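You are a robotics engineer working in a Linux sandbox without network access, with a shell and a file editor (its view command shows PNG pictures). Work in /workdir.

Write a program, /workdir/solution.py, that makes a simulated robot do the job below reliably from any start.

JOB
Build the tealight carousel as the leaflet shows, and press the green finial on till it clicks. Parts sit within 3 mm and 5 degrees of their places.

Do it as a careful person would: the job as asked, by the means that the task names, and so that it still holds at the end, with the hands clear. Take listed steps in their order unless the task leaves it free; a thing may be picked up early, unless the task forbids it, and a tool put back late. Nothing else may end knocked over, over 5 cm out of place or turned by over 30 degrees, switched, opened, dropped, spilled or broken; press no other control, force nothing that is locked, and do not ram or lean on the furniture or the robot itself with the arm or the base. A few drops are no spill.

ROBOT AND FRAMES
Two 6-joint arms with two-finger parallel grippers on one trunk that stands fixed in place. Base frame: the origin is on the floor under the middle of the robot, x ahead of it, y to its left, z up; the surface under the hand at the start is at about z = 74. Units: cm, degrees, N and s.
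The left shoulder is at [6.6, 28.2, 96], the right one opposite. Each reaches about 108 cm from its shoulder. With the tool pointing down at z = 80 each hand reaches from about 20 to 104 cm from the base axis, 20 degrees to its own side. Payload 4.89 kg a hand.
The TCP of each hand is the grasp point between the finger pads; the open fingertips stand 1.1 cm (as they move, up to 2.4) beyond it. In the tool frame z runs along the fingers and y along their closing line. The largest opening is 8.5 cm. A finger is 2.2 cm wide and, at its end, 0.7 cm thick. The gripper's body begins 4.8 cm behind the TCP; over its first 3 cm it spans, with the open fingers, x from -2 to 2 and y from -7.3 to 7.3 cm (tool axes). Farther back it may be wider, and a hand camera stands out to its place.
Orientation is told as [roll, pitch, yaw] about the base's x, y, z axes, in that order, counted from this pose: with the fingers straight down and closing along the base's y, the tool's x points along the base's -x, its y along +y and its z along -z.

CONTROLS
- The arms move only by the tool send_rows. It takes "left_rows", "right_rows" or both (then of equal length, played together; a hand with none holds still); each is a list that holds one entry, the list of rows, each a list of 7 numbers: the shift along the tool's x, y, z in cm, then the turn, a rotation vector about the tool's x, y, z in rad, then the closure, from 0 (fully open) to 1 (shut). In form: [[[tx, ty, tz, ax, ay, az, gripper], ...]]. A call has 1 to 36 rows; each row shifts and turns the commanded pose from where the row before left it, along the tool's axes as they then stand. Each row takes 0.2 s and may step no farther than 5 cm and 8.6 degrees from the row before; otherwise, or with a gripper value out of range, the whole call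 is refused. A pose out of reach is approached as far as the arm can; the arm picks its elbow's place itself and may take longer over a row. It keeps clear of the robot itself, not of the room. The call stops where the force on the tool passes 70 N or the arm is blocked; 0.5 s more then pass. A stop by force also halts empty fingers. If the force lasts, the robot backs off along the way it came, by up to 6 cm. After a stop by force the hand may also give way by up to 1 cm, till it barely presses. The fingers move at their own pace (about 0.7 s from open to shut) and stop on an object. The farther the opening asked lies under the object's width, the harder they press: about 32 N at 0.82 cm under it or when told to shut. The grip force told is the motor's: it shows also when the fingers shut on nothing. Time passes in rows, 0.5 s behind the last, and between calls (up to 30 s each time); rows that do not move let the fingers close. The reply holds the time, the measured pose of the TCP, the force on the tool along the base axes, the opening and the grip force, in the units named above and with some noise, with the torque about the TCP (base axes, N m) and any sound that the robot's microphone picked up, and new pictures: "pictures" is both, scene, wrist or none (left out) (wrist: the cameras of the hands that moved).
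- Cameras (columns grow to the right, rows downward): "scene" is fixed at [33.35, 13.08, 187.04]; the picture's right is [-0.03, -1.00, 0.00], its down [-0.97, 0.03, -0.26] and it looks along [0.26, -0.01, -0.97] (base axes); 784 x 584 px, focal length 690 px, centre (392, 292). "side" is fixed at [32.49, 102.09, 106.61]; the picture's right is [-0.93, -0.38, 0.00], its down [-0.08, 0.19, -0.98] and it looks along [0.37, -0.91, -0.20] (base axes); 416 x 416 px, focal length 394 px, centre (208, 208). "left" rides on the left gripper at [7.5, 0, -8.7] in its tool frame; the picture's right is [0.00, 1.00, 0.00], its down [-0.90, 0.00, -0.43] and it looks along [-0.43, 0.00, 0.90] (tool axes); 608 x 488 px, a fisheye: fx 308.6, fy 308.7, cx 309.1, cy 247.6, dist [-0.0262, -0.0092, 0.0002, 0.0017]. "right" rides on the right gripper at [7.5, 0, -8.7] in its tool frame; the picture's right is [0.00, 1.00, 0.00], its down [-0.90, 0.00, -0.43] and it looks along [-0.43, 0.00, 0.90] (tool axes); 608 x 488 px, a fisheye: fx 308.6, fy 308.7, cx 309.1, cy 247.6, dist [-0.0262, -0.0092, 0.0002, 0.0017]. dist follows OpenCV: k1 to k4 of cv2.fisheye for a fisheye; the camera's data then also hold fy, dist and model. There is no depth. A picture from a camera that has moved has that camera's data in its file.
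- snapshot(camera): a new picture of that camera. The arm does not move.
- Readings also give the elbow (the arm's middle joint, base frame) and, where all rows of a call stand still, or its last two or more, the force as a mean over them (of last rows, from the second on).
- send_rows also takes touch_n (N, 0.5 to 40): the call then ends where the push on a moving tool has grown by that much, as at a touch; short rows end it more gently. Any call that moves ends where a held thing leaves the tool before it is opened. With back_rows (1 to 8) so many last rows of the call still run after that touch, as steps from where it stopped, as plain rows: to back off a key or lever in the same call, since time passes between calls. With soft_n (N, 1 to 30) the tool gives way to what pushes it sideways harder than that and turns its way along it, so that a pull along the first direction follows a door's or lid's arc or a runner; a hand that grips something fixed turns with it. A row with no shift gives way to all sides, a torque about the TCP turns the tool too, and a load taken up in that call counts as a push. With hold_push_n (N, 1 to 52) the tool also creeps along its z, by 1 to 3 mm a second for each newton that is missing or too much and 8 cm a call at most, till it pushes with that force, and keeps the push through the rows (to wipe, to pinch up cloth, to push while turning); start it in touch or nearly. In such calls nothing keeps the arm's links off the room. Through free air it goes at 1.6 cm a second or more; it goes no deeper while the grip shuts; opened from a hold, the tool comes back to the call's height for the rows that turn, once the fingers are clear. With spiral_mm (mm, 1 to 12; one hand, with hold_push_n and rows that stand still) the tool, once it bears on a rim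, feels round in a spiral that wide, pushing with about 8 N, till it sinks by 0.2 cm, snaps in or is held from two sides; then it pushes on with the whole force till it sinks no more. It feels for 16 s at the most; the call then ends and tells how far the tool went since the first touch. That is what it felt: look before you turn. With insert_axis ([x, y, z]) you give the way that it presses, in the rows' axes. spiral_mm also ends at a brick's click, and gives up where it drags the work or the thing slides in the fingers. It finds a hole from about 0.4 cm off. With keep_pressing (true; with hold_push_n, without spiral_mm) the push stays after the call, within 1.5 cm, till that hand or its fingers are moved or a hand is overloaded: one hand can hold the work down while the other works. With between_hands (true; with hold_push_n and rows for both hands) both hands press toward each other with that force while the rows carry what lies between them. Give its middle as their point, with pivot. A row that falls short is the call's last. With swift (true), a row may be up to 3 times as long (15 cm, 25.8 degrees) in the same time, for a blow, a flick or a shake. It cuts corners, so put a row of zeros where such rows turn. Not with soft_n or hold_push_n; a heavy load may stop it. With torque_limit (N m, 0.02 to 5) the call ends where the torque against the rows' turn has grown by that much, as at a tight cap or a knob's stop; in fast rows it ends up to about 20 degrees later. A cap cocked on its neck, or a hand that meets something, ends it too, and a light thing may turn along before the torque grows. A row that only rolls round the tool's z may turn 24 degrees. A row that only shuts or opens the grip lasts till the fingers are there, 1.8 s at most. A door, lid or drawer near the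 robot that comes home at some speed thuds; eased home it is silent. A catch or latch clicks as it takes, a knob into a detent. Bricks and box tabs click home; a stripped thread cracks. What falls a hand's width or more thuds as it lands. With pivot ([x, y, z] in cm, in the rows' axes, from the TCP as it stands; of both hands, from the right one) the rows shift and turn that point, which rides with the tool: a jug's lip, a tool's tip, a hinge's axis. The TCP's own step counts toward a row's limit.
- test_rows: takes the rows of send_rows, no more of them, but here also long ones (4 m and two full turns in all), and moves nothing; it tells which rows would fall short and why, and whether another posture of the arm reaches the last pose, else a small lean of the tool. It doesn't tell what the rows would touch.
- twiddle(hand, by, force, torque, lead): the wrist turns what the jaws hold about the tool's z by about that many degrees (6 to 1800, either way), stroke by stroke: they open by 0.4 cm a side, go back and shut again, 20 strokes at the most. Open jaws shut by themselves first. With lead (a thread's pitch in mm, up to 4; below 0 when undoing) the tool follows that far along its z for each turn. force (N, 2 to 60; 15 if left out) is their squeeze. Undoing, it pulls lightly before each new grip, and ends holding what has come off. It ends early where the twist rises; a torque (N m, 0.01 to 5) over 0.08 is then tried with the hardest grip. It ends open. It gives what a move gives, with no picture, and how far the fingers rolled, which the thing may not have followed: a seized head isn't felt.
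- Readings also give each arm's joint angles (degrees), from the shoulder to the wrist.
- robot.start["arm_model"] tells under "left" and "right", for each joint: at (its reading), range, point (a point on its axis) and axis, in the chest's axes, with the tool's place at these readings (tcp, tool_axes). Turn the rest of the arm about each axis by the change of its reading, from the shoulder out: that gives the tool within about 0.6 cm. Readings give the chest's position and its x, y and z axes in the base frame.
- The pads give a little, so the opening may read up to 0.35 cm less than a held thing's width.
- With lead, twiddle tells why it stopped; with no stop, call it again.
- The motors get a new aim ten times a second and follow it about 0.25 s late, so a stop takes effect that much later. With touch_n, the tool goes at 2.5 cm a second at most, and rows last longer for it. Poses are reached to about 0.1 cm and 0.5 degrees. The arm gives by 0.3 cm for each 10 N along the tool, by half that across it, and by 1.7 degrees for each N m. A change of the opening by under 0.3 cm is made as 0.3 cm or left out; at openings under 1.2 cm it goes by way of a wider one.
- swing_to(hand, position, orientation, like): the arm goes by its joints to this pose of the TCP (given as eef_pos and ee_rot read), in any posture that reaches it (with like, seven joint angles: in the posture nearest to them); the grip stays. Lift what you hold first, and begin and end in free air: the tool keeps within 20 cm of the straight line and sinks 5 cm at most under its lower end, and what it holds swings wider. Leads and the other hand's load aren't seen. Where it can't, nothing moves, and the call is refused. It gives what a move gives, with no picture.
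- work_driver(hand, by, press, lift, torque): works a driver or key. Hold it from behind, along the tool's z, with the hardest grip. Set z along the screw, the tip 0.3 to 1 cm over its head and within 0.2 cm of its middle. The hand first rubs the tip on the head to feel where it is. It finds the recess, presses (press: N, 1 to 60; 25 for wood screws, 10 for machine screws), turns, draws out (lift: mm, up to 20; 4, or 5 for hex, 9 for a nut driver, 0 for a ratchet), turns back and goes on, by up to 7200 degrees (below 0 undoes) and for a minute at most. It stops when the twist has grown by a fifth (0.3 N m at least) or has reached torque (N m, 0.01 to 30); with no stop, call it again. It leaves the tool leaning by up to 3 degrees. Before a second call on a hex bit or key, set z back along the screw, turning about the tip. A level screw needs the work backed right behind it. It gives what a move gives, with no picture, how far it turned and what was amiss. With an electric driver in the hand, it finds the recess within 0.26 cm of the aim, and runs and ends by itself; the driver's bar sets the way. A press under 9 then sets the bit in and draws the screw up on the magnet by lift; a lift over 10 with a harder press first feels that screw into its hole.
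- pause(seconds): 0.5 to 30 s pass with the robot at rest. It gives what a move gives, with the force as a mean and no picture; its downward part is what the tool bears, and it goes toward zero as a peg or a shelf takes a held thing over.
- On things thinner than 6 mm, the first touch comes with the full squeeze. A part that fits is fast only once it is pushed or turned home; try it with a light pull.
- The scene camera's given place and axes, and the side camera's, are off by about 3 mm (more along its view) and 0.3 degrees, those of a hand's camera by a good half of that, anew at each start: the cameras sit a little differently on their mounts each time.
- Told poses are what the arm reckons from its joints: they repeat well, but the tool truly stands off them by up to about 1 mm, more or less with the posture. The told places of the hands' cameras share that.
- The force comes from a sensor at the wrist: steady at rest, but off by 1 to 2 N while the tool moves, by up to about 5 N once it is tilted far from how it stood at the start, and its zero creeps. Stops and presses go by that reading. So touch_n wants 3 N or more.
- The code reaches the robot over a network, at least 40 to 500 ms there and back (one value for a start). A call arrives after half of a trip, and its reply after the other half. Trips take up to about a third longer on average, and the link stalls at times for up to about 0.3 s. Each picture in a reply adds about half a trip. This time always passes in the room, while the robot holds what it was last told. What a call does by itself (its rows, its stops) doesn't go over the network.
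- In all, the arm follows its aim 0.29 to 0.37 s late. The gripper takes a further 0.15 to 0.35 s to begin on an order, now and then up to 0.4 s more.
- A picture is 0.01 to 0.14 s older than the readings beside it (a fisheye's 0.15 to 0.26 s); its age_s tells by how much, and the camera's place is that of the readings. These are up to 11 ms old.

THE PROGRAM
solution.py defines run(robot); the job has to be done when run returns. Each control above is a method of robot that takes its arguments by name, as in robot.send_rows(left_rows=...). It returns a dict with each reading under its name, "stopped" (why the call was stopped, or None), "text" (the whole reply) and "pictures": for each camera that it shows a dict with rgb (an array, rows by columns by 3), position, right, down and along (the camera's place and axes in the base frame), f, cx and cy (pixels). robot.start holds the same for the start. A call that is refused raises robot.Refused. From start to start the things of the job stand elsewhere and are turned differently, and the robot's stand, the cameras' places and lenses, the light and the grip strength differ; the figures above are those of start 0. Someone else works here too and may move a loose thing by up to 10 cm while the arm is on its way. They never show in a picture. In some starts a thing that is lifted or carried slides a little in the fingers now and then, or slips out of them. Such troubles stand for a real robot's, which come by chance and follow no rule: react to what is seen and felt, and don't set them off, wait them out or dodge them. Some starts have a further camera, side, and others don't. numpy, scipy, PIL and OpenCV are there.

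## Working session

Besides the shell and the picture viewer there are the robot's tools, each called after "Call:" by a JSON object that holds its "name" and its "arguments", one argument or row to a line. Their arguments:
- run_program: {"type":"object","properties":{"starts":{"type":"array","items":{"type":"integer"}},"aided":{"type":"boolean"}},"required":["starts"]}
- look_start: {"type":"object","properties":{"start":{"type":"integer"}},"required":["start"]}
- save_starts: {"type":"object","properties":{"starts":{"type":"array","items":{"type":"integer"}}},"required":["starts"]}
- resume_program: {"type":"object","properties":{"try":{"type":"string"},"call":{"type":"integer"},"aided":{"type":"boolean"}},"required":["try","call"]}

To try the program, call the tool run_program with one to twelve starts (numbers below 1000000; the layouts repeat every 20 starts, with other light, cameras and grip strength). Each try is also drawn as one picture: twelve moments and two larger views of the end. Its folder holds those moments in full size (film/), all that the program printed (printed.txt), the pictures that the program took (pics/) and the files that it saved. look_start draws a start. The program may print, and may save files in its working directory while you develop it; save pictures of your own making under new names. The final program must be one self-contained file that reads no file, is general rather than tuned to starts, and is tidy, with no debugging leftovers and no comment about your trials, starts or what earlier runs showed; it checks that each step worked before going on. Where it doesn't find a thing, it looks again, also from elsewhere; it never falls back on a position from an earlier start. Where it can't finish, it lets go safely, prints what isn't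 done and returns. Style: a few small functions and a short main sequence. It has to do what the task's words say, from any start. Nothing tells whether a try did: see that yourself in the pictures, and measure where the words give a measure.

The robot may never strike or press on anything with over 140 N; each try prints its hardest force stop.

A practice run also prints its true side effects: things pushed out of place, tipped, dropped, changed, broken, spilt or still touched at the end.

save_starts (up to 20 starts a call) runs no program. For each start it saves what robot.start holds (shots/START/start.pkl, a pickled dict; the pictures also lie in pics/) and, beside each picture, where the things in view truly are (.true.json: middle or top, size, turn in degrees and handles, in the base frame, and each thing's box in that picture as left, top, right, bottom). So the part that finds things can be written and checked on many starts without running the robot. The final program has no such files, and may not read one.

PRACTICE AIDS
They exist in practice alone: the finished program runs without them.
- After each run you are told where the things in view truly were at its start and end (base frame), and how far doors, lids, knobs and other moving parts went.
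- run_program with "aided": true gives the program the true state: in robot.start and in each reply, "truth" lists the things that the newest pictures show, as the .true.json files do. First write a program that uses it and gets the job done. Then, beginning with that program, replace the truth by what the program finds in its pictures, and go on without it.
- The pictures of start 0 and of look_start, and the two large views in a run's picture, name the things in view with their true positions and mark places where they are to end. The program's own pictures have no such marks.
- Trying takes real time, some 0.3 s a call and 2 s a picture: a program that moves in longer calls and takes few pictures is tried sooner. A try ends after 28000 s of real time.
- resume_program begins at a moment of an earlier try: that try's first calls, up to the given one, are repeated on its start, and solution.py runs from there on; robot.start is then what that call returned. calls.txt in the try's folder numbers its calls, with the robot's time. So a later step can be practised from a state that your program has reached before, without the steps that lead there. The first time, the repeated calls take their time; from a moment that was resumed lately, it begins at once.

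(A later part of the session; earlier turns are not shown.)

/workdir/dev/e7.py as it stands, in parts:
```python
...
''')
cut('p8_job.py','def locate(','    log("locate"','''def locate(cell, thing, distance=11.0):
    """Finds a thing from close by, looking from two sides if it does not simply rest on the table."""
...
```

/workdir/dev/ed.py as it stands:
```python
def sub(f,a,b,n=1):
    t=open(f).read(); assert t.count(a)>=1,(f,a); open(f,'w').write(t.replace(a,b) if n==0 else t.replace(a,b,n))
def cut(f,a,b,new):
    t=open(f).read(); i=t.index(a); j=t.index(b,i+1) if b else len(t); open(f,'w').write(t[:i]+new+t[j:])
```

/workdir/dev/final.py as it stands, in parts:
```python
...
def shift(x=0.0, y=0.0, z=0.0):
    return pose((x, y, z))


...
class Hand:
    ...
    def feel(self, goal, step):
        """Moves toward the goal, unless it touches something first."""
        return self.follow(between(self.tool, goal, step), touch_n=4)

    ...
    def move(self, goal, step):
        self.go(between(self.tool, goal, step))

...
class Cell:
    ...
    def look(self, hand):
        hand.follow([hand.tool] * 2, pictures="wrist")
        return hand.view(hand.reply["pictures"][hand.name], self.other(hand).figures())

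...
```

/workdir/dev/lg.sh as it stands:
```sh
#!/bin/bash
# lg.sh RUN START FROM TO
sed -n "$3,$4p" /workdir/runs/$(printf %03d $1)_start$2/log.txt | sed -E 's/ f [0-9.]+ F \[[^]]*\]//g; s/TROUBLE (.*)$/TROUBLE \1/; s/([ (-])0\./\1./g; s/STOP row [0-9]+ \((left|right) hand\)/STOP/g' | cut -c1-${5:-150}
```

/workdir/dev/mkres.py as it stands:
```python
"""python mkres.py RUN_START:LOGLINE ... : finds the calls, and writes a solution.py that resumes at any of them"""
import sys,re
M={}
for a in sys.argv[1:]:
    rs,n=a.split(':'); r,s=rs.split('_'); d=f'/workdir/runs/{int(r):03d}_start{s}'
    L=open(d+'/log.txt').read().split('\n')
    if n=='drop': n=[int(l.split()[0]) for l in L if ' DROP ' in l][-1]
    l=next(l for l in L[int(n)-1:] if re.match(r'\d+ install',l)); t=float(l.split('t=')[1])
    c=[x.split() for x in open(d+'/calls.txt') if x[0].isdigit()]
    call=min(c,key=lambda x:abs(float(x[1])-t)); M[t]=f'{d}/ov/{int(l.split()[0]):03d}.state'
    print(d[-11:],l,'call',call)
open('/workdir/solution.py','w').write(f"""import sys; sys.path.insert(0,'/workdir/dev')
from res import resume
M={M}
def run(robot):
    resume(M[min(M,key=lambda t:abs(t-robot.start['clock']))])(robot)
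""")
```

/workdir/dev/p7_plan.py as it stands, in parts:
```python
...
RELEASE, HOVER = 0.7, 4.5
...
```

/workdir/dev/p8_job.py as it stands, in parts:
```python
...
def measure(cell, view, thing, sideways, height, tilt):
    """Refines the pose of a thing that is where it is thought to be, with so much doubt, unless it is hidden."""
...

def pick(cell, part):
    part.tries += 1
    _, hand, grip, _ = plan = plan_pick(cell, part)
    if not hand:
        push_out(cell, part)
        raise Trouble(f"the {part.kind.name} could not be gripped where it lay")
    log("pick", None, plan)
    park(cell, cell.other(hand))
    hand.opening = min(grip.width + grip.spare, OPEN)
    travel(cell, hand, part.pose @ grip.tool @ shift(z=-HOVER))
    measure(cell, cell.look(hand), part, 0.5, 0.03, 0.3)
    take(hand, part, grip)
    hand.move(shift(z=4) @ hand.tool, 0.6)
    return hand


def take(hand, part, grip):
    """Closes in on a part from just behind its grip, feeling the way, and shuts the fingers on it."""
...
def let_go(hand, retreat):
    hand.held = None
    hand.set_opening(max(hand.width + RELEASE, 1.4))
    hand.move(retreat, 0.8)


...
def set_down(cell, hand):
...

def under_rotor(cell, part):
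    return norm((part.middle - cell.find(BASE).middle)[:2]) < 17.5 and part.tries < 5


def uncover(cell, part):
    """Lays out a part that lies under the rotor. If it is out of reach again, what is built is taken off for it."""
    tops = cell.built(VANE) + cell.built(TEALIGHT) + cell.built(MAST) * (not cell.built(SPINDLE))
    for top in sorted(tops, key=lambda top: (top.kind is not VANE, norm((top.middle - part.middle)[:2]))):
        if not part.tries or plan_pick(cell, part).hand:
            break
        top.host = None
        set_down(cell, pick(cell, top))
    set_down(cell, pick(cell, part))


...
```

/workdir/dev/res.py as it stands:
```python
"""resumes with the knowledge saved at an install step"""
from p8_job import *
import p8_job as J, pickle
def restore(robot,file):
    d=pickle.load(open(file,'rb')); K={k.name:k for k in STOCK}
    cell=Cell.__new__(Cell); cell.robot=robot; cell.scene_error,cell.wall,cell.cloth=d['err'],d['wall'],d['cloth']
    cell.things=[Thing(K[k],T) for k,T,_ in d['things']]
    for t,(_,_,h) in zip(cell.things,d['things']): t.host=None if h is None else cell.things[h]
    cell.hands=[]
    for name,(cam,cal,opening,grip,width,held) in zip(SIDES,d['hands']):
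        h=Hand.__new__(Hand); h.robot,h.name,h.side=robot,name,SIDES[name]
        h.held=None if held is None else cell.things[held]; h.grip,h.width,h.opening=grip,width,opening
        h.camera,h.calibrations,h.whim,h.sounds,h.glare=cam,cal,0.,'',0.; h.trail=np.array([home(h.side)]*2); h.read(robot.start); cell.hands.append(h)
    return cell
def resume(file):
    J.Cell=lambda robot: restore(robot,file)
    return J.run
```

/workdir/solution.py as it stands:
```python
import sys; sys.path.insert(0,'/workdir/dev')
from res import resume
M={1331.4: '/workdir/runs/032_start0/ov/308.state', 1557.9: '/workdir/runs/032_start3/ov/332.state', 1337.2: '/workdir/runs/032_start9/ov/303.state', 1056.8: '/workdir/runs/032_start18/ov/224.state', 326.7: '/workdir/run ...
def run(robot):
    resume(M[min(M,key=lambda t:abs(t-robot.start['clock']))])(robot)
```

```bash
cd /workdir/dev; cat > e1.py <<'EOF'
from ed import *
f='p8_job.py'
sub(f,'''def pick(cell, part):
    part.tries += 1''','''def pick(cell, part, lift=4.0):
    part.tries += 1''')
sub(f,'''    take(hand, part, grip)
    hand.move(shift(z=4) @ hand.tool, 0.6)
    return hand''','''    take(hand, part, grip)
    hand.move(shift(z=lift) @ hand.tool, 0.6)
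    return hand''')
sub(f,'''def under_rotor(cell, part):''','''def take_off(cell, part):
    """Takes a built part off and lays it out. If what it sits in comes along, both are put back."""
    host, part.host, lift = part.host, None, STEPS[part.kind].depth + 0.3
    hand = pick(cell, part, lift)
    try:
        measure(cell, cell.look(hand), host, 0.1, 0.03, 0.3)
    except Trouble:
        hand.feel(shift(z=-lift) @ hand.tool, 0.2)
        let_go(hand, shift(z=HOVER) @ hand.tool)
        part.host = host
        raise
    hand.move(shift(z=2) @ hand.tool, 0.6)
    set_down(cell, hand)


def under_rotor(cell, part):''')
sub(f,'''        top.host = None
        set_down(cell, pick(cell, top))
''','''        take_off(cell, top)
''')
EOF
python e1.py; python mkres.py 32_0:drop 32_3:drop 32_9:drop 32_18:drop 32_10:drop
```

```text
/032_start0 308 install vane 5 t=1331.4 call ['620', '1331.4', 's', 'send_rows']
/032_start3 332 install finial 0 t=1557.9 call ['685', '1557.9', 's', 'send_rows']
/032_start9 303 install finial 0 t=1337.2 call ['631', '1337.2', 's', 'send_rows']
032_start18 224 install vane 3 t=1056.8 call ['447', '1056.8', 's', 'send_rows']
032_start10 74 install mast 0 t=326.7 call ['153', '326.7', 's', 'send_rows']
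```

Call:
{"name": "resume_program", "arguments": {
  "try": "032_start3",
  "call": 685
}}

```text
start 3: the program ran to its end; ended at 2298 s after 305 calls; force stops 0; side effects: none; picture: runs/036_start3/film.png
truly, at the start (base frame, cm): carousel base middle [71.5, 13.0, 76.0], turned -95.0 degrees; tealight middle [63.0, 45.1, 75.1], turned -126.0 degrees; tealight middle [58.1, 37.3, 75.1], turned -110.0 degrees; tealight middle [71.2, 49.6, 75.1], turned 177.0 degrees; tealight middle [45.0, 45.8, 75.1], turned 133.0 degrees; green mast middle [67.2, 34.3, 80.3], turned 92.0 degrees; brass spindle middle [56.9, 18.9, 77.5], turned -99.0 degrees; red hub middle [53.6, -14.3, 75.3], turned 46.0 degrees; wooden vane middle [79.2, -4.5, 75.1], turned -76.0 degrees; wooden vane middle [65.8, -28.7, 76.3], turned -25.0 degrees; wooden vane middle [81.8, -34.3, 75.1], turned 78.0 degrees; wooden vane middle [88.6, -8.5, 75.1], turned 23.0 degrees; wooden vane middle [48.9, 4.0, 75.1], turned 72.0 degrees; wooden vane middle [61.9, -6.6, 75.1], turned -107.0 degrees; green finial middle [55.7, 26.4, 74.9], turned -34.0 degrees; vane holder middle [67.2, -14.5, 75.4], turned -90.0 degrees
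truly, at the end (base frame, cm): carousel base middle [71.5, 13.0, 76.0], turned -95.0 degrees; tealight middle [67.3, 18.0, 76.9], turned -149.0 degrees; tealight middle [66.4, 8.9, 76.9], turned -131.0 degrees; tealight middle [76.6, 17.2, 76.9], turned 154.0 degrees; tealight middle [75.6, 7.9, 76.9], turned 88.0 degrees; green mast middle [71.5, 13.0, 81.5], turned 78.0 degrees; brass spindle middle [71.5, 13.0, 89.0], turned -69.0 degrees; red hub middle [71.5, 13.0, 90.0], turned 86.0 degrees; wooden vane middle [65.7, 10.2, 91.0], turned -154.0 degrees; wooden vane middle [72.0, 19.5, 91.0], turned 86.0 degrees; wooden vane middle [71.1, 6.6, 91.0], turned -94.0 degrees; wooden vane middle [77.3, 15.9, 91.0], turned 26.0 degrees; wooden vane middle [76.9, 9.4, 91.0], turned -34.0 degrees; wooden vane middle [66.2, 16.6, 91.0], turned 146.0 degrees; green finial middle [71.5, 13.0, 93.1], turned 124.0 degrees; pink tablet middle [36.9, -52.0, 79.0], turned -90.0 degrees
Trouble: the finial could not be gripped where it lay.
Trouble: the hub is not where it was.
Trouble: the hub is not where it was.
Trouble: the hub is not where it was.
Trouble: the hub is not where it was.
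Trouble: the hub is not where it was.
The carousel is built, and the finial has clicked on.
```

```bash
cd /workdir/dev; ./lg.sh 36 3 1 200 150 | grep -v "measure tealight\|measure vane\|measure base" | head -70
```

```text
8 install finial 0 t=1562.7
9 locate finial .76 (69.73 9.51 75.81) yaw -10.1 tilt .1
10 TROUBLE left t=1575.1 gap 8.52 at [ 33.  58. 106.] right t=1583.5 gap 8.52 at [62.  2. 87.] the finial could not be gripped where it lay  
20 install finial 0 t=1606.3
21 locate finial .78 (69.65 9.50 75.76) yaw -27.9 tilt .3
22 tumbled finial .81 (69.68 9.49 75.78) yaw 25.6 tilt .5
23 pick 3.4 left w .78 final True tilt 12 in-part 10 at [71. 11. 91.]
25 taken left t=1656.6 gap .81 err .01 -.04 -.06 | -.1 -.0 .2
26 measure hub .90 (71.47 13.02 88.64) yaw 86.2 tilt .2 d [-.08  .03 -.03]
27 down left t=1669.7 gap .81 
28 pick 3.1 left w .78 final True tilt 21 in-part 20 at [70. 12. 91.]
30 taken left t=1689.3 gap .81 err -.07 .07 -.01 | .0 -.1 .2
31 measure hub .31 (71.24 12.94 88.63) yaw 91.4 tilt .2 d [-.23 -.08 -.01]
32 TROUBLE left t=1699.8 gap 1.48 at [68. 11. 98.] right t=1620.3 gap 8.52 at [ 33. -58. 106.] the hub is not where it was  
41 locate finial .84 (69.66 9.48 75.78) yaw -22.1 tilt .4
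42 pick 3.5 left w .78 final True tilt 22 in-part 20 at [70. 12. 91.]
44 taken left t=1730.9 gap .81 err -.01 .06 -.04 | .1 -.3 .0
45 measure hub .30 (71.47 12.71 88.66) yaw 86.6 tilt .5 d [ .04 -.22  .01]
46 TROUBLE left t=1741.4 gap 1.48 at [68. 11. 99.] right t=1620.3 gap 8.52 at [ 33. -58. 106.] the hub is not where it was  
53 locate finial .69 (69.69 9.47 75.79) yaw -6.6 tilt .4
54 tumbled finial .74 (69.68 9.46 75.76) yaw 112.3 tilt 1.8
55 pick 4.2 left w .78 final True tilt 11 in-part 10 at [70. 12. 91.]
57 taken left t=1789.3 gap .81 err -.03 .01 -.04 | -.2 .3 .2
58 measure hub .30 (71.64 13.08 88.70) yaw 84.7 tilt .3 d [0.19 .03 .01]
59 TROUBLE left t=1800.1 gap 1.48 at [68. 11. 98.] right t=1620.3 gap 8.52 at [ 33. -58. 106.] the hub is not where it was  
66 locate finial .79 (69.67 9.47 75.77) yaw -33.5 tilt .3
67 tumbled finial .80 (69.62 9.46 75.80) yaw -2.1 tilt 1.2
68 pick 3.8 left w .78 final True tilt 11 in-part 10 at [70. 12. 91.]
70 taken left t=1839.8 gap .81 err -.02 .03 .02 | -.1 -.1 .2
71 measure hub .32 (71.43 13.00 88.69) yaw 82.7 tilt .2 d [ .   -.04  .01]
72 TROUBLE left t=1850.3 gap 1.48 at [68. 11. 98.] right t=1620.3 gap 8.52 at [ 33. -58. 106.] the hub is not where it was  
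79 locate finial .80 (69.66 9.52 75.78) yaw -28.2 tilt .5
80 pick 3.5 left w .78 final True tilt 11 in-part 10 at [70. 12. 91.]
82 taken left t=1879.9 gap .81 err -.04 .01 -.06 | .2 -.2 .2
83 measure hub .30 (71.43 13.02 88.64) yaw 82.0 tilt .2 d [-.01 -.01  .01]
84 TROUBLE left t=1890.6 gap 1.48 at [68. 11. 99.] right t=1620.3 gap 8.52 at [ 33. -58. 106.] the hub is not where it was  
91 locate finial .84 (69.69 9.54 75.77) yaw 26.9 tilt 1.2
92 pick 4.2 left w .78 final True tilt 21 in-part 20 at [70. 12. 91.]
94 taken left t=1919.6 gap .81 err -.06 .01 .06 | .3 -.3 .2
95 measure hub .90 (71.53 13.00 88.67) yaw 85.9 tilt .2 d [ .11 -.01  .04]
96 down left t=1933.0 gap .81 STOP: touch  
97 pick 6.9 right w 1.78 final True tilt 31 in-part 30 at [70. 10. 76.]
98 measure finial .86 (69.63 9.49 75.76) yaw 27.3 tilt 1.2 d [-.06 -.05 -.01]
99 taken right t=1965.5 gap 1.76 err -.04 -.02 .01 | -.0 -.0 -.0
100 down right t=1975.3 gap 1.76 
101 install vane 4 t=1979.3
102 moved [('vane', array([ 48. , -20.1,  74.9]))]
103 survey {}
104 locate vane .93 (52.92 -21.95 74.50) yaw -179.2 tilt 90.1
105 peg [0.95 .74] -.0
106 pick 5.0 right w .2 final False tilt 31 in-part 120 at [ 53. -22.  75.]
108 taken right t=2006.8 gap .23 err -.02 .00 .04 | .3 .2 .1
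109 handover 1.4 left w .78 final True tilt 60 in-part 0 at [43. 20. 81.]
110 held vane .77 d .13 .01 -.02 | -.3 .2 -.2
111 peg [0.74 .72] .5
112 taken left t=2032.5 gap .81 err -.05 -.04 -.06 | .2 .2 .1
114 measure hub .95 (71.54 12.97 88.68) yaw 85.5 tilt .1 d [ .02 -.01  .03]
116 measure hub .89 (71.52 12.99 88.69) yaw 85.7 tilt .4 d [-.02  .    .01]
117 side hub .94 (71.47 13.05 88.79) yaw 85.7 tilt .4 d [-.05  .06  .11]
118 held vane .88 d .13 -.02 -.00 | -.1 -.4 .1
119 peg [0.88 .8 ] 1.0
120 in left t=2094.2 gap .81 STOP: touch   -.02 .08 -.03 | .0 .2 -.1
122 seated .04 -.00 -.00 | -1.1 1.5 .4
123 install vane 5 t=2100.6
124 locate vane .83 (49.37 4.78 74.40) yaw -88.4 tilt 90.0
125 peg [0.78 .56] .0
126 pick 5.4 right w .2 final False tilt 30 in-part 119 at [49.  5. 74.]
128 taken right t=2128.2 gap .23 err .01 -.02 -.07 | -.0 -.1 -.4
129 handover 1.5 left w .78 final True tilt 59 in-part 0 at [44. 20. 80.]
130 held vane .83 d .10 -.04 -.04 | -.4 .5 -.1
```

Call:
{"name": "resume_program", "arguments": {
  "try": "032_start10",
  "call": 153
}}

```text
start 10: the program ran to its end; ended at 1323 s after 445 calls; force stops 0; side effects: none; picture: runs/037_start10/film.png
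truly, at the start (base frame, cm): carousel base middle [65.2, 8.8, 76.0], turned 7.0 degrees; tealight middle [82.3, -0.5, 75.1], turned 65.0 degrees; tealight middle [49.6, 10.9, 75.1], turned -145.0 degrees; tealight middle [80.4, 7.2, 75.1], turned 0.0 degrees; tealight middle [58.5, 42.3, 75.1], turned -112.0 degrees; green mast middle [67.9, 36.8, 80.3], turned 83.0 degrees; brass spindle middle [73.5, 25.3, 77.5], turned -165.0 degrees; red hub middle [40.2, -12.2, 75.3], turned 124.0 degrees; wooden vane middle [59.9, -25.7, 75.1], turned -24.0 degrees; wooden vane middle [42.6, -0.2, 75.1], turned -136.0 degrees; wooden vane middle [57.3, -36.6, 75.1], turned 81.0 degrees; wooden vane middle [80.4, -26.7, 75.1], turned 150.0 degrees; wooden vane middle [74.0, -40.8, 75.1], turned 79.0 degrees; wooden vane middle [93.8, -2.2, 75.1], turned -32.0 degrees; green finial middle [55.7, -8.9, 74.9], turned -82.0 degrees; vane holder middle [67.6, -20.7, 75.4], turned -89.0 degrees
truly, at the end (base frame, cm): carousel base middle [65.2, 8.8, 76.0], turned 7.0 degrees; tealight middle [70.4, 4.8, 76.9], turned 69.0 degrees; tealight middle [60.1, 12.9, 76.9], turned -140.0 degrees; tealight middle [69.3, 14.0, 76.9], turned 4.0 degrees; tealight middle [61.1, 3.5, 76.9], turned -154.0 degrees; green mast middle [65.2, 8.8, 81.5], turned -98.0 degrees; brass spindle middle [65.3, 8.8, 89.0], turned 173.0 degrees; red hub middle [65.3, 8.8, 90.0], turned 155.0 degrees; wooden vane middle [70.5, 12.5, 91.0], turned 35.0 degrees; wooden vane middle [65.9, 2.4, 91.0], turned -85.0 degrees; wooden vane middle [60.0, 5.1, 91.0], turned -145.0 degrees; wooden vane middle [64.7, 15.2, 91.0], turned 95.0 degrees; wooden vane middle [59.4, 11.5, 91.0], turned 155.0 degrees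; wooden vane middle [71.1, 6.1, 91.0], turned -25.0 degrees; green finial middle [65.3, 8.8, 93.1], turned -69.0 degrees; pink tablet middle [36.9, -57.0, 79.0], turned -90.0 degrees
The carousel is built, and the finial has clicked on.
```

Call:
{"name": "resume_program", "arguments": {
  "try": "032_start18",
  "call": 447
}}

```text
start 18: the program ran to its end; ended at 1646 s after 221 calls; force stops 0; side effects: none; picture: runs/038_start18/film.png
truly, at the start (base frame, cm): carousel base middle [69.7, 8.2, 76.0], turned -88.0 degrees; tealight middle [40.1, 26.6, 75.1], turned -137.0 degrees; tealight middle [48.5, 28.8, 75.1], turned -79.0 degrees; tealight middle [63.4, 30.5, 75.1], turned 100.0 degrees; tealight middle [59.6, 23.0, 75.1], turned -90.0 degrees; green mast middle [74.9, 36.6, 80.3], turned 78.0 degrees; brass spindle middle [76.5, 21.0, 77.5], turned 68.0 degrees; red hub middle [49.6, 0.4, 75.3], turned 57.0 degrees; wooden vane middle [44.2, 11.9, 75.1], turned 137.0 degrees; wooden vane middle [56.9, -9.2, 75.1], turned 85.0 degrees; wooden vane middle [80.6, -9.8, 75.1], turned 89.0 degrees; wooden vane middle [82.2, -22.4, 75.1], turned -29.0 degrees; wooden vane middle [41.9, -16.0, 75.1], turned -105.0 degrees; wooden vane middle [56.2, -23.9, 75.1], turned -74.0 degrees; green finial middle [84.9, -41.5, 74.9], turned 112.0 degrees; vane holder middle [67.2, -19.5, 75.4], turned -90.0 degrees
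truly, at the end (base frame, cm): carousel base middle [69.7, 8.2, 76.0], turned -88.0 degrees; tealight middle [65.2, 3.3, 76.9], turned -151.0 degrees; tealight middle [74.4, 3.7, 76.9], turned -94.0 degrees; tealight middle [74.1, 13.0, 76.9], turned 86.0 degrees; tealight middle [64.8, 12.7, 76.9], turned -105.0 degrees; green mast middle [69.7, 8.2, 81.5], turned 49.0 degrees; brass spindle middle [69.7, 8.2, 89.0], turned 112.0 degrees; red hub middle [69.7, 8.2, 90.0], turned 62.0 degrees; wooden vane middle [66.3, 13.7, 91.0], turned 122.0 degrees; wooden vane middle [66.7, 2.5, 91.0], turned -118.0 degrees; wooden vane middle [63.3, 8.0, 91.0], turned -178.0 degrees; wooden vane middle [72.7, 13.9, 91.0], turned 62.0 degrees; wooden vane middle [76.1, 8.4, 91.0], turned 2.0 degrees; wooden vane middle [73.1, 2.8, 91.0], turned -58.0 degrees; green finial middle [69.7, 8.2, 93.1], turned -53.0 degrees; pink tablet middle [36.9, -57.0, 79.0], turned -90.0 degrees
truly, parts that move: window handle turns from 0 (shut) to 90 (open) degrees: 0 at the start, 0 to 0 on the way, 0 at the end
Trouble: the vane could not be gripped where it lay.
The carousel is built, and the finial has clicked on.
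```

```bash
cd /workdir/dev; mkdir -p bak9; cp p*.py bak9/; python build.py final; cd ..; wc -l solution.py; grep -n "log\b\|dbg\|DEBUG\|open(" solution.py | head; python -m pyflakes solution.py 2>&1 | head; awk 'length>120' solution.py | wc -l; python -c "import solution; print('ok')"; cat dev/build.py
```

```text
1880 lines; longest 120
1879 solution.py
python3.13: No module named pyflakes
0
ok
"""joins the pieces into one self-contained file; with 'dev' writes the importing stub instead"""
import re,sys,glob,ast
if 'dev' in sys.argv:
    open('/workdir/solution.py','w').write("import sys; sys.path.insert(0,'/workdir/dev')\nfrom p8_job import *\n"); sys.exit()
out=[]
for f in sorted(glob.glob('/workdir/dev/p[1-9]_*.py')):
    lines=[l for l in open(f).read().split('\n') if not re.match(r'from (p\d_\w+|dbg) import',l) and not re.match(r'\s*log\(',l) and '# DEBUG' not in l]
    out.append('\n'.join(lines).strip('\n'))
text='\n\n\n'.join(out)+'\n'
ast.parse(text); open('/workdir/dev/final.py','w').write(text)
if 'final' in sys.argv: open('/workdir/solution.py','w').write(text)
print(len(text.split('\n')),'lines; longest',max(map(len,text.split('\n'))))
```

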